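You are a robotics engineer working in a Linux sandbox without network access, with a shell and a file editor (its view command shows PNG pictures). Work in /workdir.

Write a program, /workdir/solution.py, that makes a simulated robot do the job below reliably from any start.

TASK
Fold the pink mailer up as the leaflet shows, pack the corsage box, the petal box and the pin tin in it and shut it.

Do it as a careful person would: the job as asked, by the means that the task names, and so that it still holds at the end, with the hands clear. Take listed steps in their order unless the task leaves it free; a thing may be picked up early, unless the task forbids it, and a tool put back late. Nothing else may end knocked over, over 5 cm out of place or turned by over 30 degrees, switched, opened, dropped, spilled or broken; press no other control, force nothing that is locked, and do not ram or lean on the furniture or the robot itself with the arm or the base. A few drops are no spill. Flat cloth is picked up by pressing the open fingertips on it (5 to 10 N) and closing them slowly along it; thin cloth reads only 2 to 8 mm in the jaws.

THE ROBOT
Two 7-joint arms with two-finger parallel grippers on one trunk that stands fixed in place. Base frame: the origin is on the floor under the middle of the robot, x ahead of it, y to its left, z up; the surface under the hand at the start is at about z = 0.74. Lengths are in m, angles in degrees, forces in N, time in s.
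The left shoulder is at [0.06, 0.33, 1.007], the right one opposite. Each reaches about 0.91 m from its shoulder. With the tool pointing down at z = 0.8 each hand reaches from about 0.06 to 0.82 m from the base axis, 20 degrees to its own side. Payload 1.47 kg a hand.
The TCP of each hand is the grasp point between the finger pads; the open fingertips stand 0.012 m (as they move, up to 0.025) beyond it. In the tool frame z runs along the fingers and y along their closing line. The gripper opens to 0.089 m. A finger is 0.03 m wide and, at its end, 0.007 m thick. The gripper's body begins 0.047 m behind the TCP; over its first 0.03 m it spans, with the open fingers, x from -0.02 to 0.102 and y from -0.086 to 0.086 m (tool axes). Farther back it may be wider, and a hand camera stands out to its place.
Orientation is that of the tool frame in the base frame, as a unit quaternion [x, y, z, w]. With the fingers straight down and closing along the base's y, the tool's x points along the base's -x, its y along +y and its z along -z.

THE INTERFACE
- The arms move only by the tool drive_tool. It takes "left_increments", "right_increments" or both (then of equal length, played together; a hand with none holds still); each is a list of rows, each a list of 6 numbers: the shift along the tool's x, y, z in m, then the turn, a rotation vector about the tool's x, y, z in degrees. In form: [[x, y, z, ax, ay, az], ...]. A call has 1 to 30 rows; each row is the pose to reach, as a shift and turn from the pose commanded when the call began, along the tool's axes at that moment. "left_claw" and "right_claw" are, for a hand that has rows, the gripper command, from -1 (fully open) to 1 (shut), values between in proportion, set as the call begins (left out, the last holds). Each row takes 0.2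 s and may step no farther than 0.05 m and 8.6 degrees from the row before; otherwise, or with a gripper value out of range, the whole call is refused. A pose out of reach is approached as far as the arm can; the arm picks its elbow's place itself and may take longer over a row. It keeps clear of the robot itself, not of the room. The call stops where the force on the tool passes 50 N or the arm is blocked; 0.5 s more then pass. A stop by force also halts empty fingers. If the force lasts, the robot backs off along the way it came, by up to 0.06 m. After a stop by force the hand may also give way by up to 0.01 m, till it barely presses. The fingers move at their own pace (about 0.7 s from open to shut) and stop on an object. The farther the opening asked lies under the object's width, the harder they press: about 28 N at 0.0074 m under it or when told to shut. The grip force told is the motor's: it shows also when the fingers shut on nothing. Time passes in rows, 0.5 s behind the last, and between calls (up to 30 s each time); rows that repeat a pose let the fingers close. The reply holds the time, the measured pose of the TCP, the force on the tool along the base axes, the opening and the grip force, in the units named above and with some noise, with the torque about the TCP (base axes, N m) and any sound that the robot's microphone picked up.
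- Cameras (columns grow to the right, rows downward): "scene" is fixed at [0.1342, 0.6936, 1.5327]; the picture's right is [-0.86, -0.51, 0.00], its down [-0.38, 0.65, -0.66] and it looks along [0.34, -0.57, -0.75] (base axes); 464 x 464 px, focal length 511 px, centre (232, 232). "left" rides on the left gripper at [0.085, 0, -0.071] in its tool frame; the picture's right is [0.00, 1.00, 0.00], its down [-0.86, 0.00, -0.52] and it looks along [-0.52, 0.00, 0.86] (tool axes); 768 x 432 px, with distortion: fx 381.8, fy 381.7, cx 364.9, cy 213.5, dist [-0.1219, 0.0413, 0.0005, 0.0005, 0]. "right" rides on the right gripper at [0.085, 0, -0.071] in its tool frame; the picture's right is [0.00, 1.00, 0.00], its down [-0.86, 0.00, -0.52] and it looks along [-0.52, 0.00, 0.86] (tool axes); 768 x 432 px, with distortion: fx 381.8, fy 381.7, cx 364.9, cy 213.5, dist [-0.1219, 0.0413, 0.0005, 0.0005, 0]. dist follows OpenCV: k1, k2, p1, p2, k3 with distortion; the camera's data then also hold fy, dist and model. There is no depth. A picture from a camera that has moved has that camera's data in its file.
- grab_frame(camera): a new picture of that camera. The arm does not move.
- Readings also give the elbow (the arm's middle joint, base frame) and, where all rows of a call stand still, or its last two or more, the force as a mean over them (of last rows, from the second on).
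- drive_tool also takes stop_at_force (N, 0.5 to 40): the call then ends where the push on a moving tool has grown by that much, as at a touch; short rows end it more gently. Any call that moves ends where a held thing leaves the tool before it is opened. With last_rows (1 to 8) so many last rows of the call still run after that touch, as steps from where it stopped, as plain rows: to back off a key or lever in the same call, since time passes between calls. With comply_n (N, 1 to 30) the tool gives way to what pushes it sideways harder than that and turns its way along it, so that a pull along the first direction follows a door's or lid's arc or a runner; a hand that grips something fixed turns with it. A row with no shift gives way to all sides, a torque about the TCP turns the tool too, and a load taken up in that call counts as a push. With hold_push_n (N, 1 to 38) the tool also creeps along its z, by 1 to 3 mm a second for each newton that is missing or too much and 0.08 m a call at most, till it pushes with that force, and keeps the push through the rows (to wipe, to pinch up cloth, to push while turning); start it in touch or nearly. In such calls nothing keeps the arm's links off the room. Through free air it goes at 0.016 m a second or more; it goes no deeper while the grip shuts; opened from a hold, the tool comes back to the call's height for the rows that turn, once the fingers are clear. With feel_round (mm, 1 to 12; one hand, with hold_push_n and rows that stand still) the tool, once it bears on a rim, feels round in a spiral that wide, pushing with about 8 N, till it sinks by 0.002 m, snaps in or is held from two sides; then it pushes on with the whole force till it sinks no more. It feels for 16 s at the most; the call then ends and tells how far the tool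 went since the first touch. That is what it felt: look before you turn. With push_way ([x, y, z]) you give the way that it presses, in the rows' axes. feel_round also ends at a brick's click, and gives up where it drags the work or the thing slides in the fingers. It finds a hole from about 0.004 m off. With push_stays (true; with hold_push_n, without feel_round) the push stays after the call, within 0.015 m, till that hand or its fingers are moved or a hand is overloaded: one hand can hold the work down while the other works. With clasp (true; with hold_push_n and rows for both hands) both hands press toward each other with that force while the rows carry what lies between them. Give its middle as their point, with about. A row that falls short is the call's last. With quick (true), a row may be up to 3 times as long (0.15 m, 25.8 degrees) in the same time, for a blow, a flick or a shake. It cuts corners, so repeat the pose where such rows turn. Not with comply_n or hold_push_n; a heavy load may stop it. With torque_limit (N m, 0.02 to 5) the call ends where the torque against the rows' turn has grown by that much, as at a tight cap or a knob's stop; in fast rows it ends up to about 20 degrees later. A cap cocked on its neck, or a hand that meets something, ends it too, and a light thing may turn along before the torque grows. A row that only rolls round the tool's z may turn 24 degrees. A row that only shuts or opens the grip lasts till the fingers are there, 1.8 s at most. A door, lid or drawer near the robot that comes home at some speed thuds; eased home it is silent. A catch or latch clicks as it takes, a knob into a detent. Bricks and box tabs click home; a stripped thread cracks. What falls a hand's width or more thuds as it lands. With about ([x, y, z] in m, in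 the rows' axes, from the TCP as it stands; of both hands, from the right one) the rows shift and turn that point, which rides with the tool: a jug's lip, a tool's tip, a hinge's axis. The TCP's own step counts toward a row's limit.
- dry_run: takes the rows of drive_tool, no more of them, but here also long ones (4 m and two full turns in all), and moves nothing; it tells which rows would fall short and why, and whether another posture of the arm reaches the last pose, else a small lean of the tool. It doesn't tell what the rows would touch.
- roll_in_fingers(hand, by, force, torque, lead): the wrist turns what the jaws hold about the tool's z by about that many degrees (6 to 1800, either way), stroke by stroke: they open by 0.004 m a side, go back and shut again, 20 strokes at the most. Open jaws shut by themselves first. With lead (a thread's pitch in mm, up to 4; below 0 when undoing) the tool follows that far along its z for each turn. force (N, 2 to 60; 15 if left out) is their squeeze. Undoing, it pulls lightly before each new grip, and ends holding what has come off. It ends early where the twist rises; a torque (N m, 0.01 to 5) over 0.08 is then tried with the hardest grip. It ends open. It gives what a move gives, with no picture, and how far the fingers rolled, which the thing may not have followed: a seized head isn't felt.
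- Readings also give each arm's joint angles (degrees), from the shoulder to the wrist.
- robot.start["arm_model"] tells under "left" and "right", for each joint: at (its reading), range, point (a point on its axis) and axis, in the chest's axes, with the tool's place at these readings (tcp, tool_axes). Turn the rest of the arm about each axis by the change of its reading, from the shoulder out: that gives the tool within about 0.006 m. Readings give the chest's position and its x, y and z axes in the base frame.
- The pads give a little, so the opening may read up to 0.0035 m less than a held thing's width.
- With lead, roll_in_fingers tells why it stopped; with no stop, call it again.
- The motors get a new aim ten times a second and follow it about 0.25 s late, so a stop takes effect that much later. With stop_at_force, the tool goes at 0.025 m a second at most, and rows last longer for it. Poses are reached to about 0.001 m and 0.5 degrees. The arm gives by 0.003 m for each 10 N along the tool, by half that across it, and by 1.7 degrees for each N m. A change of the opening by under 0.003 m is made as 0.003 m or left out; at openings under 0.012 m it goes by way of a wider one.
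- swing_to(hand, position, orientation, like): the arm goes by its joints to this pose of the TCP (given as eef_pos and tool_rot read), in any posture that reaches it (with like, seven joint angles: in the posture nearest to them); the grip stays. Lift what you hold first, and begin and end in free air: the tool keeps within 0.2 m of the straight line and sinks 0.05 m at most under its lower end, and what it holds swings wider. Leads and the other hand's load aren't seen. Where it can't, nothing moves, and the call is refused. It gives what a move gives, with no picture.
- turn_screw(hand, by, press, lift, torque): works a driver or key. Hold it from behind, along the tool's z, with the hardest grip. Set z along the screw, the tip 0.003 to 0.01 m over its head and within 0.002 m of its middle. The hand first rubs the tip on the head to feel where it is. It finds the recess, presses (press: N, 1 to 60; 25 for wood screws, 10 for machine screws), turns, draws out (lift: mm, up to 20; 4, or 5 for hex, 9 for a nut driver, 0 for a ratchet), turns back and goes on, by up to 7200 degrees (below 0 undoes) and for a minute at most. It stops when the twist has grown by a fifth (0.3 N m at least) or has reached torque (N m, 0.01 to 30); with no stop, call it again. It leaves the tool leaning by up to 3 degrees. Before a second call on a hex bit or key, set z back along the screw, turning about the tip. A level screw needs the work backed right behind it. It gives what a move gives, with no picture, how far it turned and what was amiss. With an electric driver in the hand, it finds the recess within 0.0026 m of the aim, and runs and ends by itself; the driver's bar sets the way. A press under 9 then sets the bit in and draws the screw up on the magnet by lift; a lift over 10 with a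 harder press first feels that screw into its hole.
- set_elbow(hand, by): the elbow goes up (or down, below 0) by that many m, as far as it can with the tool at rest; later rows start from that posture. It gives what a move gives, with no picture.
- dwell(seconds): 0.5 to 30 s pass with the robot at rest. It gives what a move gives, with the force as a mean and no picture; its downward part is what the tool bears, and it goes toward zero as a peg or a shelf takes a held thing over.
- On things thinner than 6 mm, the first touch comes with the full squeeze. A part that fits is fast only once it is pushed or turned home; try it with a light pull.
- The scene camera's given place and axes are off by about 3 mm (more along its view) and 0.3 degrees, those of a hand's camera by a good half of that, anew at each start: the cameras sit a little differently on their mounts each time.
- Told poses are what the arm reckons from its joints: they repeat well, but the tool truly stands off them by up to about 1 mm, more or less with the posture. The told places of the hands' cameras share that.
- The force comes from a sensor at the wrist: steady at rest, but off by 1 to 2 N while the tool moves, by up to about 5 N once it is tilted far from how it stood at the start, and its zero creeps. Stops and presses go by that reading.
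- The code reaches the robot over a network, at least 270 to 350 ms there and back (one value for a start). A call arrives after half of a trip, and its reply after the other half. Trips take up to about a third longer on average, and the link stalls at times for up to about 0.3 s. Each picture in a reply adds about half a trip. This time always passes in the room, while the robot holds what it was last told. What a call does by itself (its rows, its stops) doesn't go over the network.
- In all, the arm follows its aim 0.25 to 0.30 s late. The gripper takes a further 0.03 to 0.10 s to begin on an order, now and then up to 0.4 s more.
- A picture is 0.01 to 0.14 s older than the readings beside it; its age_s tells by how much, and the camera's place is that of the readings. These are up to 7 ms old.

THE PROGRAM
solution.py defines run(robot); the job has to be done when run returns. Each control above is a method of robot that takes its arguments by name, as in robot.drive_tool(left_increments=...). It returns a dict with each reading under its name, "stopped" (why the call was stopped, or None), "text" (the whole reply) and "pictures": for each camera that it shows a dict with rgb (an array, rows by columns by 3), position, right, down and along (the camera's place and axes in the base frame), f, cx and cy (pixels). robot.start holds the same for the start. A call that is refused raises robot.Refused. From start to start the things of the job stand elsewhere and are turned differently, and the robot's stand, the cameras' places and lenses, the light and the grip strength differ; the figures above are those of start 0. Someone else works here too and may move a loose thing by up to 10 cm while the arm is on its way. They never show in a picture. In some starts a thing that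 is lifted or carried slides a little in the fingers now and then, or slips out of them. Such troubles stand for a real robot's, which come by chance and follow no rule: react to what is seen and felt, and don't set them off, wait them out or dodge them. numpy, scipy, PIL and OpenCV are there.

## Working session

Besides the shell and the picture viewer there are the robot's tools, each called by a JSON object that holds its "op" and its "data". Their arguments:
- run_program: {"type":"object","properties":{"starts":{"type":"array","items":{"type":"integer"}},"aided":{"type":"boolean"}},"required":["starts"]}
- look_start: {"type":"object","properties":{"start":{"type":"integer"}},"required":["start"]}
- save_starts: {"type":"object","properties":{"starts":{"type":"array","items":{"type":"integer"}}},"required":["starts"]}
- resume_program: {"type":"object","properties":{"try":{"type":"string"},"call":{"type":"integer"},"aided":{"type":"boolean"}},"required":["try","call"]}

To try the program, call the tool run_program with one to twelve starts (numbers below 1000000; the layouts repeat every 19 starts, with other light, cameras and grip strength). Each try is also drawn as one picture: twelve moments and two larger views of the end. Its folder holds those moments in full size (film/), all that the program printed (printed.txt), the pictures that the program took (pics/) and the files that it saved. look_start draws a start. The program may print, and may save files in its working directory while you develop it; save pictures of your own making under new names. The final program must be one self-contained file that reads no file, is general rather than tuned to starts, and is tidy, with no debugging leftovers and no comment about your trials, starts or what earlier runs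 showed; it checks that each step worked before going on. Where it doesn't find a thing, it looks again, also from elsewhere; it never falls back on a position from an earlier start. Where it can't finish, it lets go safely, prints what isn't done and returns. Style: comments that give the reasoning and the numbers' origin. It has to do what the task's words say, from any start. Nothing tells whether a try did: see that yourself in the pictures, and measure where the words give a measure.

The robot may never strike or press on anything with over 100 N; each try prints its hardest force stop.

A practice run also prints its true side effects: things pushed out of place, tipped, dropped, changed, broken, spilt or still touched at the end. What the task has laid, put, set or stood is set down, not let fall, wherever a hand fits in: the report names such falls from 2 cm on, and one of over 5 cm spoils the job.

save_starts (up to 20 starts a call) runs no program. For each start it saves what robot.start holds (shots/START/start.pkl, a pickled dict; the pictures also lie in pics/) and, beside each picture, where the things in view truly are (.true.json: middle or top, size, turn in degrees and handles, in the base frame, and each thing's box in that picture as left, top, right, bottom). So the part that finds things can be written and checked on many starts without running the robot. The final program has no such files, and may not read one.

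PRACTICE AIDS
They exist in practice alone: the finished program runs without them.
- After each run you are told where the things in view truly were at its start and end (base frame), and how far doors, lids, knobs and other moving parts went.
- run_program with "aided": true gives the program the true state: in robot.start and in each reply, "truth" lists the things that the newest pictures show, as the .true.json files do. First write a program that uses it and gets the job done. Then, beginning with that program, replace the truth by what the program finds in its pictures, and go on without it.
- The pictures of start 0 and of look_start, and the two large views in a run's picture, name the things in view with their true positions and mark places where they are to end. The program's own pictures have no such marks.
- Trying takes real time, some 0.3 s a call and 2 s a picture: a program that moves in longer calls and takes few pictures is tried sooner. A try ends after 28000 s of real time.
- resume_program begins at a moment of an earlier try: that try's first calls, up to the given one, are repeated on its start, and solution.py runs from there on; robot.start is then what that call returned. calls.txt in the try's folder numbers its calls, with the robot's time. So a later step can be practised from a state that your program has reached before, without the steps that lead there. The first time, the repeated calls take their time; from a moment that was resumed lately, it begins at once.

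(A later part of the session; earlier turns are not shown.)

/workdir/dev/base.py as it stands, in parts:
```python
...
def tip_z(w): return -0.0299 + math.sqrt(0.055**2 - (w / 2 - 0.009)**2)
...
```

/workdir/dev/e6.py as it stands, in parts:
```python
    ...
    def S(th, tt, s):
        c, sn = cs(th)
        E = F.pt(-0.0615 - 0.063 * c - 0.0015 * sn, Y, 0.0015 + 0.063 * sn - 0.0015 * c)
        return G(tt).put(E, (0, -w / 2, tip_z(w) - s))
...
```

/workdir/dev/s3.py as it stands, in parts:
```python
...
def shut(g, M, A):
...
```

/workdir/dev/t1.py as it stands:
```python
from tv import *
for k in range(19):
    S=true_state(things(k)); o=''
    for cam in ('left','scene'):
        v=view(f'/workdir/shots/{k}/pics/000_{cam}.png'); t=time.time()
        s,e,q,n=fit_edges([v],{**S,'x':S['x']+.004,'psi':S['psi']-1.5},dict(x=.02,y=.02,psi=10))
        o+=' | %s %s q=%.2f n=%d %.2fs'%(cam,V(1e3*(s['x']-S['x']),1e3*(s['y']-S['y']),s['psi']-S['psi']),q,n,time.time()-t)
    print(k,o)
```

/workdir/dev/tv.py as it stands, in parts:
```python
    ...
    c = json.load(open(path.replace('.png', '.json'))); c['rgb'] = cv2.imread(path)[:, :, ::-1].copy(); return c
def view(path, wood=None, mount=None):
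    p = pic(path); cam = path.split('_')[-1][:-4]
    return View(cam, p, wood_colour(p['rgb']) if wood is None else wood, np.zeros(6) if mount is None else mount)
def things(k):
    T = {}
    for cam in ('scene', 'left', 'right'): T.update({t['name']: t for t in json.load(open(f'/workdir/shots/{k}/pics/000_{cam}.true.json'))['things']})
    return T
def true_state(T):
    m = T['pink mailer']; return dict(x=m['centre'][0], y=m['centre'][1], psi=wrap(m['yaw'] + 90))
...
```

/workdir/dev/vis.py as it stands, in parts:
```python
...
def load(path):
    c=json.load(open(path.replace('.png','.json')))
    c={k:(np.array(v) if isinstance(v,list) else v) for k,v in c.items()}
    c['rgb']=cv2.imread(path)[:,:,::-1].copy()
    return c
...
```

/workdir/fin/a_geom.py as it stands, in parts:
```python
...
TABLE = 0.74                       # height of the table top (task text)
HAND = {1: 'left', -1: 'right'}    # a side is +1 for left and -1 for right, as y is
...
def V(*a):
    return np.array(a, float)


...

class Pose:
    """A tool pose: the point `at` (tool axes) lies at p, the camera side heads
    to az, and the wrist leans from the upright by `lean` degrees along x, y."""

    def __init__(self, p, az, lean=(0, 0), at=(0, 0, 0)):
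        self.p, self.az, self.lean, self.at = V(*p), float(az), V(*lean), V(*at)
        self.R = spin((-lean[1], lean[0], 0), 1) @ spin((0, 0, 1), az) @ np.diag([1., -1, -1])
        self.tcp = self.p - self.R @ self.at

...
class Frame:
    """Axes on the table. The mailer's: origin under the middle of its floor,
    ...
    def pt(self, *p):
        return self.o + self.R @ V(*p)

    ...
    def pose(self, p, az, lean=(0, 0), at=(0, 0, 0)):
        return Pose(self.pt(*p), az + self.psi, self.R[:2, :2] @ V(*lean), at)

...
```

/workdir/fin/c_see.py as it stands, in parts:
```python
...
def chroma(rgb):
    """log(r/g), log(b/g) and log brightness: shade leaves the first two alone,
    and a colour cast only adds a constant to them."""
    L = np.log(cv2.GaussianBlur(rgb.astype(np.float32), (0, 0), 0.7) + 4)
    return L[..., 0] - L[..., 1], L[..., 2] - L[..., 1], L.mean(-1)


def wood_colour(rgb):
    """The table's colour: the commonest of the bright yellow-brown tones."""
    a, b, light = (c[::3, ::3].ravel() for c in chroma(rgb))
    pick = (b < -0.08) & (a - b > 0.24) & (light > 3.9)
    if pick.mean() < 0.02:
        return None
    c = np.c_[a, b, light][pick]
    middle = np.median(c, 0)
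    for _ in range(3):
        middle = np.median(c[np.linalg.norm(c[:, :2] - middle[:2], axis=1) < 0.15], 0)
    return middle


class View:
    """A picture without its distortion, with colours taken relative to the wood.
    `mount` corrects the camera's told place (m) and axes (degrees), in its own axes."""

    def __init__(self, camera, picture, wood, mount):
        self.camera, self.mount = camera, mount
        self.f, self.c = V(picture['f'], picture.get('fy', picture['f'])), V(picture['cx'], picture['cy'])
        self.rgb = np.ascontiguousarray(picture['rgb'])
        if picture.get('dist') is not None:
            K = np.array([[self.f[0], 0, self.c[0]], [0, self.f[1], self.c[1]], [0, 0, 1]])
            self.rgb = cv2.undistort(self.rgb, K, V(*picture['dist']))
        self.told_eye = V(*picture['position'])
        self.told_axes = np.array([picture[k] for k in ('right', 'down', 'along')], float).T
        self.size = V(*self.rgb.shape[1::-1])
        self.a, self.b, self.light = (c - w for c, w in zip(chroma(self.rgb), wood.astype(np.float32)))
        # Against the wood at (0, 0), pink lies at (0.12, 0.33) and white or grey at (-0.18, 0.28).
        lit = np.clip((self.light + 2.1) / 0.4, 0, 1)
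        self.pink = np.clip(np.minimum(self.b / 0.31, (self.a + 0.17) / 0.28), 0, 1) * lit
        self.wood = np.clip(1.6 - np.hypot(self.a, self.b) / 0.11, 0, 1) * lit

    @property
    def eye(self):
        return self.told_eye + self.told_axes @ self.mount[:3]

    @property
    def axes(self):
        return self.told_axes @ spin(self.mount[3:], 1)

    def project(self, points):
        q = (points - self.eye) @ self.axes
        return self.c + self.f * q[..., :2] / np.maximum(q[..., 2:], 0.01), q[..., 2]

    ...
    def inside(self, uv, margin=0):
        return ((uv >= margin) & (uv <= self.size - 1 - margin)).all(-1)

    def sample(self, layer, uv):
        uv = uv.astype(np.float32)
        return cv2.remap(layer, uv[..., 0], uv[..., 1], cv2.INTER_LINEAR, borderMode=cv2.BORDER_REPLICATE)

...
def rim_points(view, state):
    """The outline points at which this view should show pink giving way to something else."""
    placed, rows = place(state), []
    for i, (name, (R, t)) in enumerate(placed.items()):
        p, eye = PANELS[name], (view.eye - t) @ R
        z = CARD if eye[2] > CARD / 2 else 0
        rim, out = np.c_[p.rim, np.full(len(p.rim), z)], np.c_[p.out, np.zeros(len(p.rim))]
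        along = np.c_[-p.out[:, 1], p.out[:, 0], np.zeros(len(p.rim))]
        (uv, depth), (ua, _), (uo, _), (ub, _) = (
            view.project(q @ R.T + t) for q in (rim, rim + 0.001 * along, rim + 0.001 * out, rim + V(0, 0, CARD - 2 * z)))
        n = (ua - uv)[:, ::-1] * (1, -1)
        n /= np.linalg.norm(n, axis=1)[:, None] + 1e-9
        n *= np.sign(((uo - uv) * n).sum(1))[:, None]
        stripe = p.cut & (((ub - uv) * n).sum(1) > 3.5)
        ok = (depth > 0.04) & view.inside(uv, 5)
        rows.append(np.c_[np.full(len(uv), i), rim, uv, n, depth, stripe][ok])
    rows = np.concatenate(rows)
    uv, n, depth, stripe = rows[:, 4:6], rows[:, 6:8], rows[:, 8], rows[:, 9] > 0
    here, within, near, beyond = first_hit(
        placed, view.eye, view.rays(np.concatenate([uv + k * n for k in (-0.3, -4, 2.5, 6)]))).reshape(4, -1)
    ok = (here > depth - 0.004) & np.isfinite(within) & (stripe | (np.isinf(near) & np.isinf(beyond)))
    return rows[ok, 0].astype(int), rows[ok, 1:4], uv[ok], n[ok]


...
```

View /tmp/a.png

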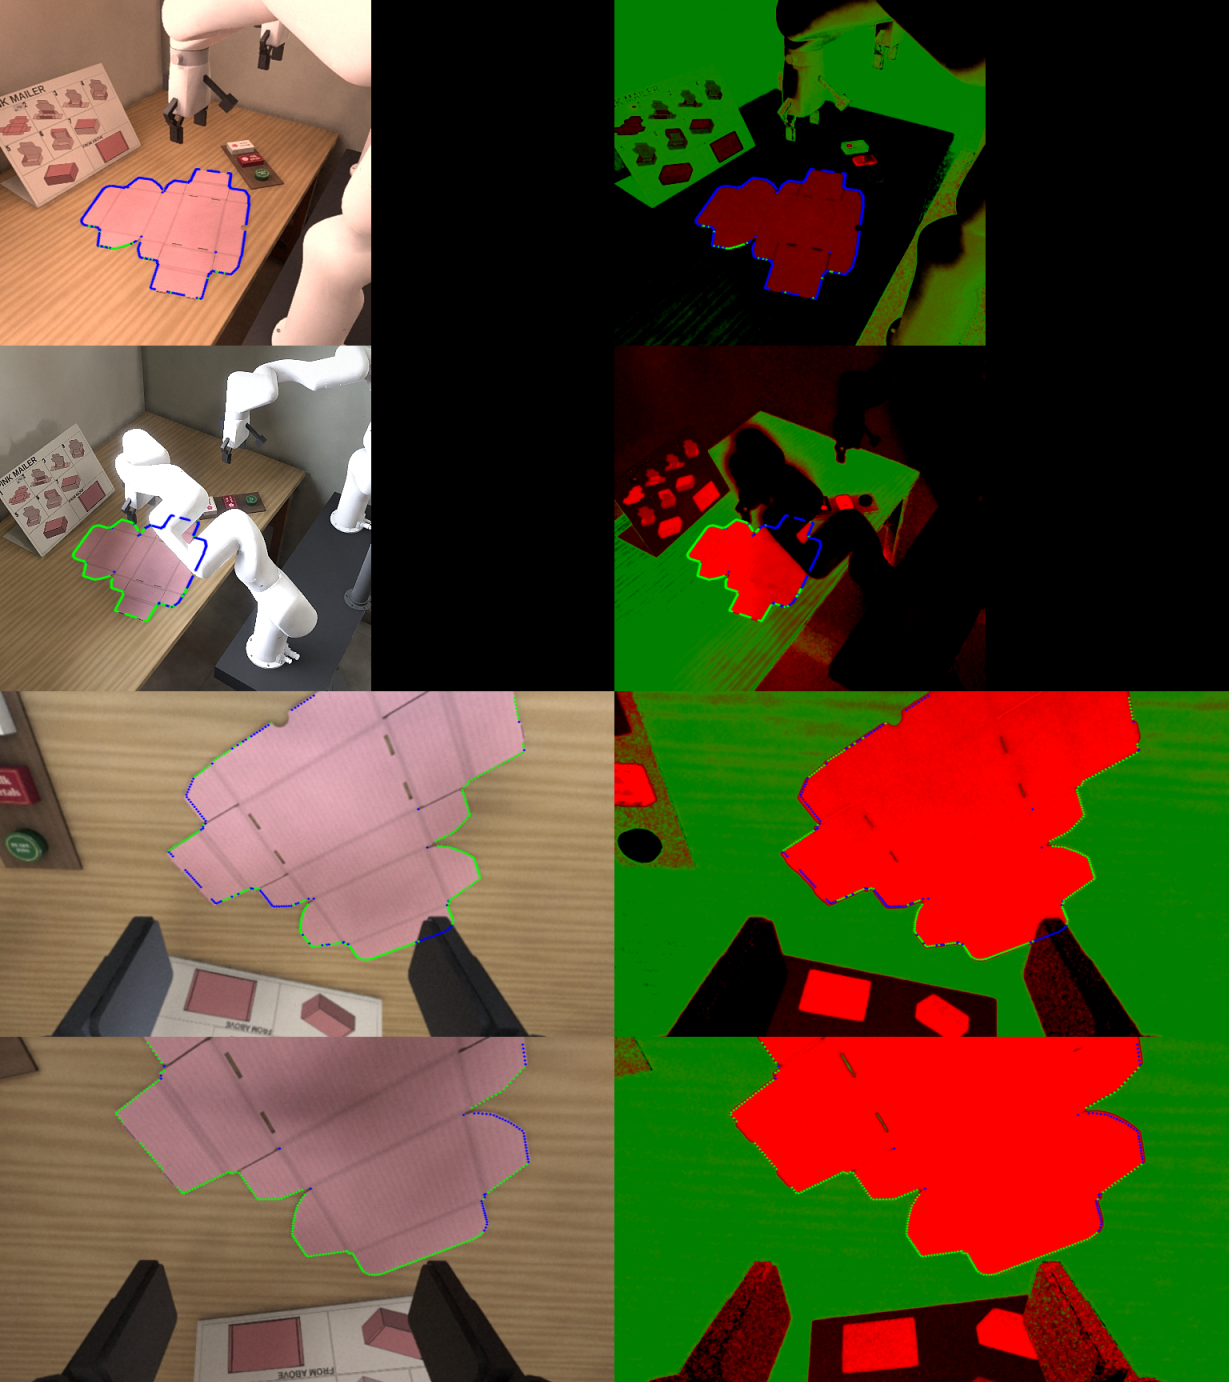

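```bash
cd /workdir; python - <<'E'
s=open('fin/c_see.py').read()
i,j=s.index('def wood_colour'),s.index('class View')
s=s[:i]+'''def gripper_parts(pose, opening):
    """Corner points of the two fingers and of the body, a little enlarged."""
    def block(*levels):
        return np.array([(x, y, z) for z, xs, ys in levels for x in xs for y in ys]) @ pose.R.T + pose.tcp

    tip, w, x = tip_z(opening) + 0.002, opening / 2, (-0.017, 0.017)
    return [block((tip, x, s * V(w - 0.002, w + 0.009)), (tip - 0.012, x, s * V(w - 0.002, w + 0.016)),
                  (tip - 0.055, x, s * V(w - 0.002, w + 0.027))) for s in HAND] + [
        block((-0.035, (-0.028, 0.028), (-0.065, 0.065)), (-0.25, (-0.05, 0.05), (-0.055, 0.055)))]


'''+s[j:]
s=s.replace('''    def __init__(self, camera, picture, wood, mount):
        self.camera, self.mount = camera, mount
''','''    def __init__(self, picture, mount, wood=None, blocks=()):
        self.mount = mount
''')
s=s.replace('''        self.a, self.b, self.light = (c - w for c, w in zip(chroma(self.rgb), wood.astype(np.float32)))
''','''        self.free = np.ones(self.rgb.shape[:2], np.float32)      # 0 where a gripper hides the view
        for points in blocks:
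            uv, depth = self.project(points)
            if depth.min() > 0.02:
                cv2.fillConvexPoly(self.free, cv2.convexHull(np.round(uv).astype(np.int32)), 0)
        colours = chroma(self.rgb)
        self.wood_colour = self.table_colour(colours) if wood is None else wood
        self.a, self.b, self.light = (c - float(w) for c, w in zip(colours, self.wood_colour))
''')
s=s.replace('''    @property
    def eye(self):''','''    def table_colour(self, colours):
        """The wood is the yellowest of the large patches on the table in front of the robot."""
        x, y = np.meshgrid(np.linspace(0.33, 0.68, 60), np.linspace(-0.45, 0.6, 150))
        uv, depth = self.project(np.c_[x.ravel(), y.ravel(), np.full(x.size, TABLE)])
        u, v = np.round(uv[self.inside(uv) & (depth > 0.02)]).astype(int).T
        c = np.stack([layer[v, u] for layer in colours], 1)[self.free[v, u] > 0]
        middle = np.median(c[c[:, 1] <= np.percentile(c[:, 1], 20)], 0)
        for _ in range(3):
            middle = np.median(c[np.linalg.norm(c[:, :2] - middle[:2], axis=1) < 0.12], 0)
        return middle

    @property
    def eye(self):''')
s=s.replace('''        lit = np.clip((self.light + 2.1) / 0.4, 0, 1)
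''','''        lit = np.clip((self.light + 2.1) / 0.4, 0, 1) * self.free
''')
s=s.replace('''    return rows[ok, 0].astype(int)''','''    ok &= view.sample(view.free, uv[:, None] + V(-4, 0, 5)[:, None] * n[:, None]).min(1) > 0.9
    return rows[ok, 0].astype(int)''')
s=s.replace('''    rows = np.concatenate(rows)
''','''    rows = np.concatenate(rows)
    if not len(rows):
        return (), (), (), ()
''')
open('fin/c_see.py','w').write(s)
s=open('fin/a_geom.py').read()
s=s.replace('''class Pose:''','''def tip_z(opening):
    """How far the fingertips stand beyond the TCP: they swing on 55 mm links,
    from 0.012 m when open to 0.025 m when shut."""
    return math.sqrt(0.055 ** 2 - (opening / 2 - 0.009) ** 2) - 0.0299


TIP = (0, 0, tip_z(0))


class Pose:''')
open('fin/a_geom.py','w').write(s)
s=open('dev/tv.py').read()
s=s.replace("return View(cam, p, wood_colour(p['rgb']) if wood is None else wood, np.zeros(6) if mount is None else mount)","return View(p, np.zeros(6) if mount is None else mount, wood, blocks)").replace("mount=None):","mount=None, blocks=()):")
open('dev/tv.py','w').write(s)
E
cd dev; python t1.py | tail -2; cat > t3.py <<'E'
from tv import *
for k in range(19):
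    T=things(k); S=true_state(T); b=T['order board']; B=Frame(*b['centre'][:2],b['yaw'])
    C=np.array([B.pt(x,y,0)[:2] for x,y in ((.055,.13),(.055,-.13),(-.055,-.13),(-.055,.13))]); C=C[np.argsort(-C[:,1])]
    print(k,'M %.3f %.3f %4.0f'%(S['x'],S['y'],S['psi']),'board',b['centre'][:2],b['yaw'],'top corners',np.round(C[:2],3).tolist(),[n for n in T if not n.startswith('pink') and n not in ('order board','corsage box','petal box','pin tin')])
E
python t3.py
```

```text
17  | left [-2.23  0.35  0.22] q=0.97 n=260 0.03s | scene [-2.7   3.15  0.22] q=0.95 n=387 0.04s
18  | left [-0.93 -3.85  0.01] q=0.96 n=288 0.04s | scene [ 4.86  1.79 -0.13] q=0.96 n=397 0.04s
0 M 0.419 0.200   11 board [0.432, -0.177] -90.0 top corners [[0.562, -0.122], [0.302, -0.122]] []
1 M 0.343 0.181  -33 board [0.533, -0.214] 93.0 top corners [[0.66, -0.152], [0.4, -0.166]] []Traceback (most recent call last):
  File "/workdir/dev/t3.py", line 3, in <module>
    T=things(k); S=true_state(T); b=T['order board']; B=Frame(*b['centre'][:2],b['yaw'])
                                    ~^^^^^^^^^^^^^^^
KeyError: 'order board'
```

```bash
cd /workdir/dev; sed -i "s/    T=things(k); S=true_state(T); b=/    T=things(k); S=true_state(T)\n    if 'order board' not in T: print(k,S,[(n,T[n]['centre']) for n in T if not n.startswith('pink')]); continue\n    b=/" t3.py; python t3.py
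```

```text
0 M 0.419 0.200   11 board [0.432, -0.177] -90.0 top corners [[0.562, -0.122], [0.302, -0.122]] []
1 M 0.343 0.181  -33 board [0.533, -0.214] 93.0 top corners [[0.66, -0.152], [0.4, -0.166]] []
2 {'x': 0.372, 'y': 0.109, 'psi': -20.0} [('corsage box', [0.432, -0.273, 0.756]), ('petal box', [0.516, -0.285, 0.755]), ('pin tin', [0.6, -0.296, 0.754])]
3 M 0.479 0.035  -47 board [0.41, -0.272] 68.0 top corners [[0.31, -0.172], [0.551, -0.27]] []
4 M 0.585 0.284   50 board [0.567, -0.204] -147.0 top corners [[0.542, -0.065], [0.45, -0.125]] []
5 M 0.473 0.147   28 board [0.567, -0.239] -25.0 top corners [[0.572, -0.098], [0.672, -0.144]] []
6 M 0.490 0.278   21 board [0.511, -0.119] -133.0 top corners [[0.453, 0.01], [0.378, -0.071]] []
7 M 0.369 0.181    0 board [0.351, -0.158] 84.0 top corners [[0.227, -0.09], [0.486, -0.117]] []
8 M 0.438 0.255  -13 board [0.559, -0.066] 34.0 top corners [[0.532, 0.073], [0.441, 0.011]] []
9 M 0.525 0.245   33 board [0.504, -0.2] -139.0 top corners [[0.46, -0.066], [0.377, -0.138]] []
10 M 0.427 0.190   32 board [0.495, -0.146] 106.0 top corners [[0.605, -0.057], [0.355, -0.129]] []
11 M 0.450 0.105   31 board [0.418, -0.304] 88.0 top corners [[0.29, -0.244], [0.55, -0.254]] []
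12 M 0.388 0.128   29 board [0.38, -0.306] -170.0 top corners [[0.412, -0.168], [0.303, -0.188]] []
13 M 0.403 0.238   56 board [0.448, -0.153] -137.0 top corners [[0.4, -0.02], [0.319, -0.095]] []
14 M 0.524 0.228   12 board [0.47, -0.159] -46.0 top corners [[0.525, -0.029], [0.602, -0.108]] []
15 M 0.444 0.236   -7 board [0.486, -0.156] 35.0 top corners [[0.456, -0.018], [0.366, -0.081]] []
16 {'x': 0.447, 'y': 0.142, 'psi': -22.0} [('corsage box', [0.571, -0.187, 0.756]), ('petal box', [0.569, -0.272, 0.755]), ('pin tin', [0.567, -0.357, 0.754])]
17 M 0.394 -0.008  -34 board [0.458, -0.355] 121.0 top corners [[0.541, -0.241], [0.598, -0.335]] []
18 {'x': 0.408, 'y': 0.145, 'psi': 20.0} [('corsage box', [0.47, -0.239, 0.756]), ('petal box', [0.407, -0.183, 0.755]), ('pin tin', [0.343, -0.127, 0.754])]
```

```bash
cd /workdir; cat runs/*/printed.txt | grep -E "^stopped|>>|Refused" | sed -E 's/[0-9]+(\.[0-9]+)?/N/g' | sort | uniq -c | sort -rn | head -30 | cut -c1-330; grep -h "joints allow" -r runs/*/printed.txt | head -3; head -12 runs/040_start0/calls.txt | cut -c1-200; sed -n '/^def run/,$p' dev/e7.py | head -40; grep -n "" runs/020_start0/printed.txt | cut -c1-250 | tail -42
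```

```text
     17    >> stops so far: N, the hardest at N N
     16    >> right joints allow a turn about the tool's z of: [N, -N]
     10 stopped: stopped in row N (left hand): the force on the tool passed its limit at N N (the readings are from after the stop); the commanded pose is now the measured one
      5 stopped: stopped in row N (left hand): the held thing left the tool; the commanded pose is now the measured one
      5    >> left hand out of reach, approached as far as the arm can: row N (row N: the arm would meet the robot's body; short by N m and N degrees)
      4 stopped: stopped in row N (right hand): the held thing left the tool; the commanded pose is now the measured one
      4    >> right hand out of reach, approached as far as the arm can: row N (row N: the arm would meet the robot's body; short by N m and N degrees)
      3 stopped: stopped in row N (right hand): the force on the tool passed its limit at N N (the readings are from after the stop); the commanded pose is now the measured one
      3    >> heard: click, click
      2    >> left joints allow a turn about the tool's z of: [N, -N]
      2    >> left hand out of reach, approached as far as the arm can: row N (row N: the arm is stretched; short by N m and N degrees)
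      1 stopped: stopped in row N (right hand): the force on the tool changed by as much as was asked; the commanded pose now lies on the row's line, as far along as the tool got
      1 stopped: stopped in row N (right hand): the arm was blocked (forearm on something outside); the commanded pose is now the measured one
      1 stopped: stopped in row N (left hand): the force on the tool changed by as much as was asked; the commanded pose now lies on the row's line, as far along as the tool got
      1 stopped in row N (right hand): the force on the tool changed by as much as was asked; the commanded pose now lies on the row's line, as far along as the tool got
      1 stopped in row N (right hand): the arm was blocked (forearm on something outside); the commanded pose is now the measured one
      1    >> left hand out of reach, approached as far as the arm can: row N (row N: joint N at its end (N is at the shoulder); short by N m and N degrees)
      1    >> heard: thud
right joints allow a turn about the tool's z of: [350.0, -50.0]
dict_keys(['stopped', 'text', 'time', 'left_eef_pos', 'left_tool_rot', 'left_force', 'left_torque', 'left_opening', 'left_finger_force', 'left_joint angles', 'left_elbow', 'right_eef_pos', 'right_tool_rot', 'right_force', 'right_torque', 'right_opening', 'right_finger_force', 'right_joint angles', 'right_elbow', "right joints allow a turn about the tool's z of", 'the right forearm leant on something, up to 24 N', 'chest position', 'chest axes', 'stops so far', 'stopped in row 7 (right hand)', 'truth', 'pictures'])
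right joints allow a turn about the tool's z of: [190.0, -240.0]
1 1.8 s set_elbow
2 7.5 s drive_tool
3 7.9 s grab_frame
4 10.2 s drive_tool
5 17.1 s drive_tool
6 18.5 s drive_tool
7 19.9 s drive_tool
8 20.4 s grab_frame
9 25.1 s drive_tool
10 27.3 s drive_tool
11 31.8 s drive_tool
12 36.2 s drive_tool
def run(robot):
    g = Rig(robot)
    g.go('right', g.cmd['right'].moved((0, 0, 0.015)), g.cmd['right'].moved((0.1, -0.02, 0.015)), step=0.015); g.sync('right')
    g.play({'right': [g.cmd['right']] * 3 + g.route('right', [g.cmd['right'].moved((0, 0, 0.06))])}, {'right': -0.5}); g.sync('right')
    g.last = robot.set_elbow(hand='right', by=0.2); g.sync('right')
    M = frame(g.truth('scene', 'right', 'left')); g.show('free', M, []); g.joints()
    HL = lambda z: M.pose((0.04, 0.0, z), -90, (20, 20), TIP)
    AT = (0, 0.006, tip_z(0))
    def F(th, rho=0.05):
        c, s = cs(th)
        return M.pose((-0.0615 - rho * c - 0.0015 * s, -0.03, 0.0015 + rho * s - 0.0015 * c + 0.004 * np.clip((th - 100) / 40, 0, 1)), 90, (-np.clip(170 - th, 20, 35), -10), AT)
    g.both([HL(0.08), HL(0.012)], [F(30).moved((-0.02, 0, 0.07)), F(30).moved((-0.02, 0, 0.01)), F(30)], claws={'left': 1, 'right': 1})
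    g.go('left', HL(0.0), step=0.003); g.show('press', M); g.joints()
    g.truth('right')
    at = 30
    for th in (70, 85, 100, 115, 130, 145, 160, 175, 185):
        g.go('right', *[F(t) for t in np.arange(at + 5, th + 0.1, 5)]); g.show('th%d' % th, M, ['right'])
        at = th
        if th >= 130:
            at = max(30, th - 90)
            g.go('right', *[F(t) for t in np.arange(th - 10, at - 1, -10)]); print('    back', ang(g, 'front wall'), g.force('right'), where(g))
1:lifted     t=80.7 | l p=[166.4 188.8 140.4] e=[-0.2 -0.2 -1.1] F=[-1.5  0.2  1.5] w=40.0 | r p=[-51.9 -49.8 213.9] e=[ 0.6  0.2 -0.1] F=[-0.3 -0.1 -0.2] w=3.2 | BW=0.4 FW=73.2 LFE=-36.0 RFE=-36.0
2:([0.398, 0.193, 0.882], 2.0, 29)
3:   q [-11.7, 50.6, -27.4, 82.4, 67.0, 117.2, -27.7] [-92.4, -12.8, 139.2, 111.5, 42.2, 55.4, -64.8]
4:   T ([0.398, 0.193, 0.882], -88.0, 29) FW=73 LFE=-36 lid=1 RFE=-36
5:in         t=85.0 | l p=[157.5 116.9  60. ] e=[-0.5  0.1 -0.5] F=[-1.5  0.5  1.3] w=40.0 | r p=[-51.9 -49.7 213.9] e=[ 0.6  0.3 -0.1] F=[-0.1  0.1 -0.3] w=3.2 | BW=0.4 FW=73.2 LFE=-36.0 lid=1.0 RFE=-36.0
6:   T ([0.398, 0.193, 0.882], -88.0, 29) FW=73 LFE=-36 lid=1 RFE=-36
7:pinched    t=87.2 | l p=[157.5 117.2  63.2] e=[-0.4  0.4 -1.3] F=[-1.6  0.9  0.9] w=2.8 | r p=[-51.9 -49.6 214.2] e=[0.6 0.4 0.2] F=[-0.8  0.1  0.1] w=3.2 | FW=73.7 LFE=-36.0 LLW=17.4 RFE=-36.0 TF=0.4
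8:   q [-4.8, 53.1, -24.6, 91.8, 70.4, 106.9, -34.0] [-92.5, -12.7, 139.2, 111.6, 42.5, 55.3, -65.1]
9:0          t=89.8 | l p=[181.8 117.1  74.6] e=[-0.2  0.4 -0.5] F=[-0.9  0.3  1.2] w=2.8 | r p=[-57.4 -49.1 115.1] e=[0.3 0.9 0.3] F=[-0.9  0.2 -0.1] w=3.2 | BW=2.1 FW=93.0 LFE=-36.0 LLW=17.9 lid=2.0 RBE=0.8 RFE=-36.0 TF=0.4
10:     ([0.404, 0.194, 0.81], 2.0, 2) [0.13, -0.08, 0.21]
11:40         t=92.9 | l p=[150.2 118.6  87.9] e=[2.7 1.9 1.1] F=[6.2 2.8 4.6] w=3.2 | r p=[-64.9 -49.8  44.4] e=[-3.4  0.2 -0.6] F=[-6.9 -2.8  2.1] w=3.2 | BW=13.9 FW=99.4 LFE=-36.0 LLW=17.6 LOW=1.7 lid=19.6 RBE=0.8 RFE=-36.0 ROW=0.4 TF=0.4
12:     ([0.399, 0.193, 0.751], 3.0, 8) [0.11, 0.04, 0.31]
13:85         t=95.8 | l p=[ 66.1 118.  123.4] e=[2.  1.2 0.7] F=[2.5 2.1 3.7] w=3.2 | r p=[-63.5 -50.6  44.8] e=[-2.  -0.6 -0.2] F=[-4.2 -1.8  0.3] w=3.2 | BW=77.1 FW=91.2 LLW=17.1 LOW=0.8 lid=7.7 RBE=0.8 RFE=-36.0 ROW=0.5 TF=0.4
14:     ([0.402, 0.193, 0.742], 3.0, 1) [0.46, -0.09, 0.13]
15:   q [-10.0, 30.1, -24.9, 133.8, 82.0, 103.6, -159.4] [-93.1, -27.6, 149.6, 122.1, 69.2, 28.2, -91.8]
16:120        t=98.1 | l p=[ 29.5 117.5 119.9] e=[2.5 0.8 5.4] F=[ 1.2  1.4 15.9] w=3.2 | r p=[-64.  -50.4  45. ] e=[-2.5 -0.4  0. ] F=[-4.6 -1.4  1. ] w=3.2 | BW=109.0 FW=90.6 LFE=-36.0 LLW=16.9 LOW=0.8 lid=-21.9 RBE=0.8 RFE=-36.0 ROW=0.5
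17:     ([0.401, 0.194, 0.742], 3.0, 0) [0.37, -0.38, 0.2]
18:140        t=99.8 | l p=[  9.8 116.7 104.7] e=[-0.5  0.   4.2] F=[-3.7  1.9 16. ] w=3.2 | r p=[-61.9 -50.4  45.2] e=[-0.4 -0.4  0.2] F=[-1.5 -0.1 -0.3] w=3.2 | BW=135.5 FW=90.2 LBE=-1.0 LFE=-36.0 LLW=16.7 LOW=0.4 lid=-49.8 RBE=-0.5 RFE=-36.0 RLW=0
19:     ([0.403, 0.193, 0.742], 3.0, 0) [0.43, 0.0, 0.01]
20:150        t=101.4 | l p=[  5.3 117.   99.7] e=[1.3 0.3 8.2] F=[-2.5  1.9 26. ] w=3.2 | r p=[-62.  -50.2  45.4] e=[-0.5 -0.2  0.4] F=[-1.3  0.1  0.1] w=3.2 | BW=141.1 FW=90.1 LBE=-6.9 LFE=-36.0 LLW=16.8 LOW=0.6 lid=-54.8 RBE=-6.8 RFE=-36.0 RLW=0.8
21:     ([0.403, 0.193, 0.742], 3.0, 0) [0.32, -0.13, 0.03]
22:160        t=103.0 | l p=[  1.8 116.2  93.6] e=[ 2.4 -0.5 12.1] F=[-1.   2.3 35.5] w=2.8 | r p=[-62.3 -50.4  44.7] e=[-0.8 -0.4 -0.3] F=[-1.2 -1.  -2. ] w=3.2 | BW=146.6 FW=90.4 LBE=-19.7 LFE=-36.0 LLW=16.8 LOW=0.6 lid=-60.6 RFE=-36.0 RLW=0.8
23:     ([0.403, 0.193, 0.742], 3.0, 0) [-0.18, -0.22, 0.07]
24:170        t=104.6 | l p=[ -1.1 116.3  83.9] e=[ 2.4 -0.4 13. ] F=[-3.   2.7 39.7] w=2.8 | r p=[-62.5 -50.2  44.8] e=[-1.  -0.2 -0.2] F=[-1.6 -1.2 -3.2] w=3.2 | BW=151.3 FW=90.4 LBE=-33.8 LFE=-36.0 LLW=16.5 LOW=0.8 lid=-65.5 RFE=-36.0 RLW=0.8
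25:     ([0.403, 0.193, 0.742], 3.0, 0) [-0.39, -0.14, 0.05]
26:178        t=106.1 | l p=[ -3.9 115.8  74.7] e=[ 0.5 -0.9 12.5] F=[-4.4  2.  38.4] w=3.2 | r p=[-62.6 -50.2  44.8] e=[-1.1 -0.2 -0.2] F=[-2.3 -1.8 -2.9] w=3.2 | BW=158.0 FW=90.5 LBE=-57.0 LFE=-36.0 LLW=16.5 LOW=0.8 lid=-72.9 RFE=-36.0 RLW=0.8
27:     ([0.403, 0.193, 0.742], 3.0, 0) [-0.43, -0.05, 0.06]
28:   q [-15.1, 37.9, -24.1, 138.5, 76.3, 106.4, -173.1] [-93.1, -27.8, 149.5, 121.9, 69.3, 28.2, -91.6]
29:   T ([0.403, 0.193, 0.741], -87.0, 0) BW=162 FW=90 LBE=-74 LFE=-36 LLW=16 LOW=1 lid=-78 RBE=-74 RFE=-36 RLW=1
30:90         t=110.3 | l p=[ 63.5 115.5 122.5] e=[-0.2 -1.3 -0.5] F=[-2.9 -2.1  2. ] w=3.2 | r p=[-60.1 -49.1  46.3] e=[1.4 0.9 1.3] F=[ 1.2  2.7 -0.1] w=3.2 | BW=89.2 FW=92.4 LBE=-36.9 LFE=-36.0 LLW=17.4 LOW=0.7 lid=-12.6 RBE=-36.9 RFE=-36.0 ROW=0.
31:     ([0.406, 0.194, 0.746], 2.0, 2) [0.02, 0.26, 0.15]
32:open       t=112.6 | l p=[ 45.4 173.7 125.9] e=[-0.  -0.1 -0.3] F=[-1.5  0.3  2.5] w=40.0 | r p=[-61.  -50.1  45.2] e=[ 0.5 -0.1  0.2] F=[-0.2  0.   0.3] w=3.2 | BW=86.8 FW=90.0 LBE=-36.9 LFE=-36.0 LLW=6.8 LOW=0.6 lid=-30.6 RBE=-36.9 RFE=-36.0 RLW
33:   T ([0.405, 0.193, 0.742], -88.0, 0) BW=86 FW=90 LBE=-37 LFE=-36 LLW=7 LOW=1 lid=-31 RBE=-37 RFE=-36
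```

```bash
cd /workdir; python - <<'E'
import pickle,numpy as np
for k in range(19):
    s=pickle.load(open(f'shots/{k}/start.pkl','rb'))
    print(k,*[(np.round(s[h+'_eef_pos'],2).tolist(),np.round(s[h+'_joint angles']).astype(int).tolist(),np.round(s[h+'_elbow'],2).tolist()) for h in('left','right')],s['chest position'],s['chest axes'][0])
print(s['pictures']['left'].keys(), s['pictures']['scene'].keys())
E
grep -h "   q " runs/0{20,23,24,31,32}_start0/printed.txt | cut -c1-160
```

```text
0 ([0.41, 0.21, 1.05], [38, -22, -16, 124, -6, 77, -156], [0.02, 0.38, 1.3]) ([0.59, -0.23, 0.99], [-52, 41, 85, 96, -41, 82, -142], [0.22, -0.45, 1.22]) [-0.0, 0.0001, 1.0069] [1.0, 0.0004, 0.0]
1 ([0.42, 0.2, 1.01], [47, -20, -23, 128, -8, 71, -152], [0.04, 0.39, 1.3]) ([0.46, -0.26, 1.01], [89, -38, -63, 122, -34, 80, -141], [0.1, -0.49, 1.25]) [-0.0001, -0.0001, 1.0069] [1.0, 0.0004, 0.0]
2 ([0.44, 0.14, 1.03], [42, -10, -14, 117, -3, 73, -151], [0.07, 0.34, 1.3]) ([0.43, -0.24, 1.08], [81, -34, -49, 116, -25, 89, -142], [0.08, -0.47, 1.27]) [0.0, -0.0, 1.0071] [1.0, 0.0004, 0.0]
3 ([0.46, 0.02, 1.04], [24, 5, 14, 98, -1, 77, -142], [0.12, 0.29, 1.29]) ([0.36, -0.29, 1.08], [58, -43, -33, 127, -22, 91, -148], [-0.01, -0.49, 1.25]) [0.0001, -0.0002, 1.007] [1.0, 0.0004, 0.0]
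4 ([0.49, 0.21, 0.99], [104, -33, -75, 118, -33, 75, -139], [0.15, 0.46, 1.26]) ([0.45, -0.11, 1.0], [28, -5, 2, 117, 0, 68, -150], [0.08, -0.32, 1.3]) [0.0001, -0.0001, 1.0073] [1.0, 0.0, 0.0]
5 ([0.43, 0.17, 1.04], [40, -15, -14, 120, -4, 74, -153], [0.05, 0.36, 1.3]) ([0.43, -0.18, 1.03], [82, -26, -49, 122, -20, 77, -140], [0.09, -0.43, 1.28]) [0.0, 0.0001, 1.0068] [1.0, 0.0004, 0.0]
6 ([0.39, 0.25, 1.08], [60, -34, -33, 122, -18, 87, -148], [0.02, 0.45, 1.28]) ([0.44, -0.13, 1.02], [54, -10, -25, 118, -4, 71, -149], [0.08, -0.34, 1.3]) [0.0, 0.0001, 1.007] [1.0, 0.0, 0.0]
7 ([0.43, 0.16, 1.06], [62, -17, -33, 116, -9, 78, -148], [0.06, 0.38, 1.3]) ([0.44, -0.16, 1.03], [83, -21, -50, 120, -17, 74, -141], [0.09, -0.41, 1.29]) [0.0002, 0.0, 1.007] [1.0, 0.0004, 0.0]
8 ([0.41, 0.3, 1.03], [65, -38, -46, 128, -27, 82, -150], [0.03, 0.48, 1.26]) ([0.46, -0.06, 1.02], [30, 1, 4, 107, 0, 72, -146], [0.11, -0.3, 1.3]) [-0.0001, 0.0001, 1.007] [1.0, 0.0004, 0.0]
9 ([0.41, 0.21, 1.08], [37, -22, -15, 119, -6, 82, -156], [0.02, 0.38, 1.3]) ([0.43, -0.17, 1.02], [82, -25, -50, 123, -20, 74, -140], [0.09, -0.43, 1.29]) [0.0, 0.0001, 1.007] [1.0, 0.0004, 0.0]
10 ([0.41, 0.21, 1.06], [38, -21, -15, 122, -6, 79, -156], [0.02, 0.38, 1.3]) ([0.44, -0.13, 1.03], [55, -10, -25, 116, -4, 73, -149], [0.08, -0.34, 1.3]) [-0.0001, -0.0, 1.0071] [1.0, 0.0, 0.0]
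11 ([0.39, 0.06, 1.06], [36, -10, 3, 113, 1, 77, -141], [0.06, 0.33, 1.3]) ([0.38, -0.26, 1.08], [74, -44, -41, 123, -27, 92, -139], [0.05, -0.51, 1.25]) [-0.0001, -0.0001, 1.0069] [1.0, 0.0004, 0.0]
12 ([0.45, 0.09, 1.01], [28, -2, 4, 113, 0, 69, -148], [0.09, 0.31, 1.3]) ([0.38, -0.27, 1.07], [72, -46, -40, 127, -28, 91, -139], [0.04, -0.52, 1.24]) [-0.0001, -0.0002, 1.0071] [1.0, 0.0004, 0.0]
13 ([0.38, 0.26, 1.06], [54, -34, -30, 128, -17, 83, -150], [0.0, 0.45, 1.27]) ([0.44, -0.16, 1.0], [83, -21, -52, 124, -17, 70, -141], [0.09, -0.41, 1.29]) [-0.0002, -0.0, 1.0069] [1.0, 0.0004, 0.0]
14 ([0.57, 0.26, 0.99], [119, -30, -96, 103, -31, 76, -149], [0.18, 0.44, 1.26]) ([0.45, -0.11, 1.04], [34, -7, -5, 113, 0, 74, -150], [0.08, -0.32, 1.3]) [0.0002, 0.0001, 1.0067] [1.0, 0.0004, 0.0]
15 ([0.39, 0.26, 1.08], [59, -35, -33, 124, -18, 87, -148], [0.02, 0.46, 1.27]) ([0.45, -0.12, 1.0], [42, -8, -13, 119, -2, 69, -150], [0.08, -0.33, 1.3]) [0.0002, 0.0002, 1.0069] [1.0, 0.0, 0.0]
16 ([0.43, 0.17, 1.0], [39, -14, -14, 125, -4, 68, -153], [0.05, 0.35, 1.3]) ([0.39, -0.25, 1.05], [74, -43, -43, 128, -28, 87, -139], [0.05, -0.51, 1.25]) [-0.0001, 0.0, 1.0069] [1.0, 0.0004, 0.0]
17 ([0.46, 0.0, 1.04], [26, 8, 14, 96, -2, 77, -140], [0.14, 0.28, 1.29]) ([0.44, -0.45, 1.02], [-70, -23, 44, 124, 17, 74, 147], [0.07, -0.24, 1.29]) [0.0001, -0.0, 1.0069] [1.0, 0.0004, 0.0]
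18 ([0.44, 0.14, 1.0], [40, -10, -13, 122, -2, 68, -152], [0.06, 0.34, 1.3]) ([0.4, -0.22, 1.07], [65, -31, -37, 123, -18, 83, -145], [0.04, -0.45, 1.28]) [-0.0, 0.0, 1.007] [1.0, 0.0004, 0.0]
dict_keys(['position', 'right', 'down', 'along', 'f', 'cx', 'cy', 'fy', 'dist', 'model', 'age_s', 'rgb']) dict_keys(['position', 'right', 'down', 'along', 'f', 'cx', 'cy', 'age_s', 'rgb'])
   q [-11.7, 50.6, -27.4, 82.4, 67.0, 117.2, -27.7] [-92.4, -12.8, 139.2, 111.5, 42.2, 55.4, -64.8]
   q [-4.8, 53.1, -24.6, 91.8, 70.4, 106.9, -34.0] [-92.5, -12.7, 139.2, 111.6, 42.5, 55.3, -65.1]
   q [-10.0, 30.1, -24.9, 133.8, 82.0, 103.6, -159.4] [-93.1, -27.6, 149.6, 122.1, 69.2, 28.2, -91.8]
   q [-15.1, 37.9, -24.1, 138.5, 76.3, 106.4, -173.1] [-93.1, -27.8, 149.5, 121.9, 69.3, 28.2, -91.6]
   q ([116, -89, -102, 81, -35, 86, -134], [0.23, 0.57, 1.0]) ([-101, -29, 151, 120, 86, 33, -112], [0.12, -0.16, 1.24])
   q ([56, -60, -58, 172, -69, 56, -87], [-0.04, 0.56, 1.18]) ([-101, -29, 151, 120, 88, 33, -113], [0.12, -0.16, 1.24])
   q ([67, -63, -77, 149, -48, 58, -115], [0.01, 0.59, 1.15]) ([-116, -21, 140, 116, 55, 60, -156], [0.15, -0.22, 1.27])
   q ([80, -50, -99, 157, -35, 29, -73], [0.07, 0.57, 1.19]) ([-142, -61, 150, 73, 80, 84, -164], [0.3, -0.18, 1.11])
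   q ([80, -50, -99, 157, -35, 29, -73], [0.07, 0.57, 1.19]) ([-46, -55, 98, 123, 57, 52, -124], [-0.07, -0.12, 1.17])
   q ([36, -71, -68, 179, -45, 29, -79], [-0.13, 0.53, 1.12]) ([-47, -17, 64, 154, 105, 55, -68], [0.05, -0.25, 1.29])
   q ([81, -49, -100, 158, -33, 28, -75], [0.07, 0.56, 1.19]) ([-32, 22, 62, 140, 120, 9, -97], [0.19, -0.36, 1.27])
   q ([71, -62, -97, 155, -30, 39, -82], [0.02, 0.59, 1.14]) ([-43, 26, 61, 146, 114, 27, -102], [0.2, -0.4, 1.26])
   q ([81, -51, -99, 157, -35, 29, -73], [0.07, 0.57, 1.19]) ([-32, 23, 63, 139, 120, 8, -98], [0.2, -0.36, 1.27])
   q ([-97, 26, 60, 142, 47, 35, -79], [0.09, 0.49, 1.26]) ([-80, -49, 118, 115, 100, 58, -110], [0.07, -0.09, 1.18])
   q ([-97, 79, 80, 146, -64, 51, -52], [0.08, 0.62, 1.05]) ([-81, -38, 109, 144, 129, 52, -72], [0.08, -0.13, 1.23])
   q ([-97, 79, 80, 146, -64, 51, -52], [0.08, 0.62, 1.05]) ([-81, -37, 109, 144, 127, 52, -72], [0.08, -0.13, 1.23])
```

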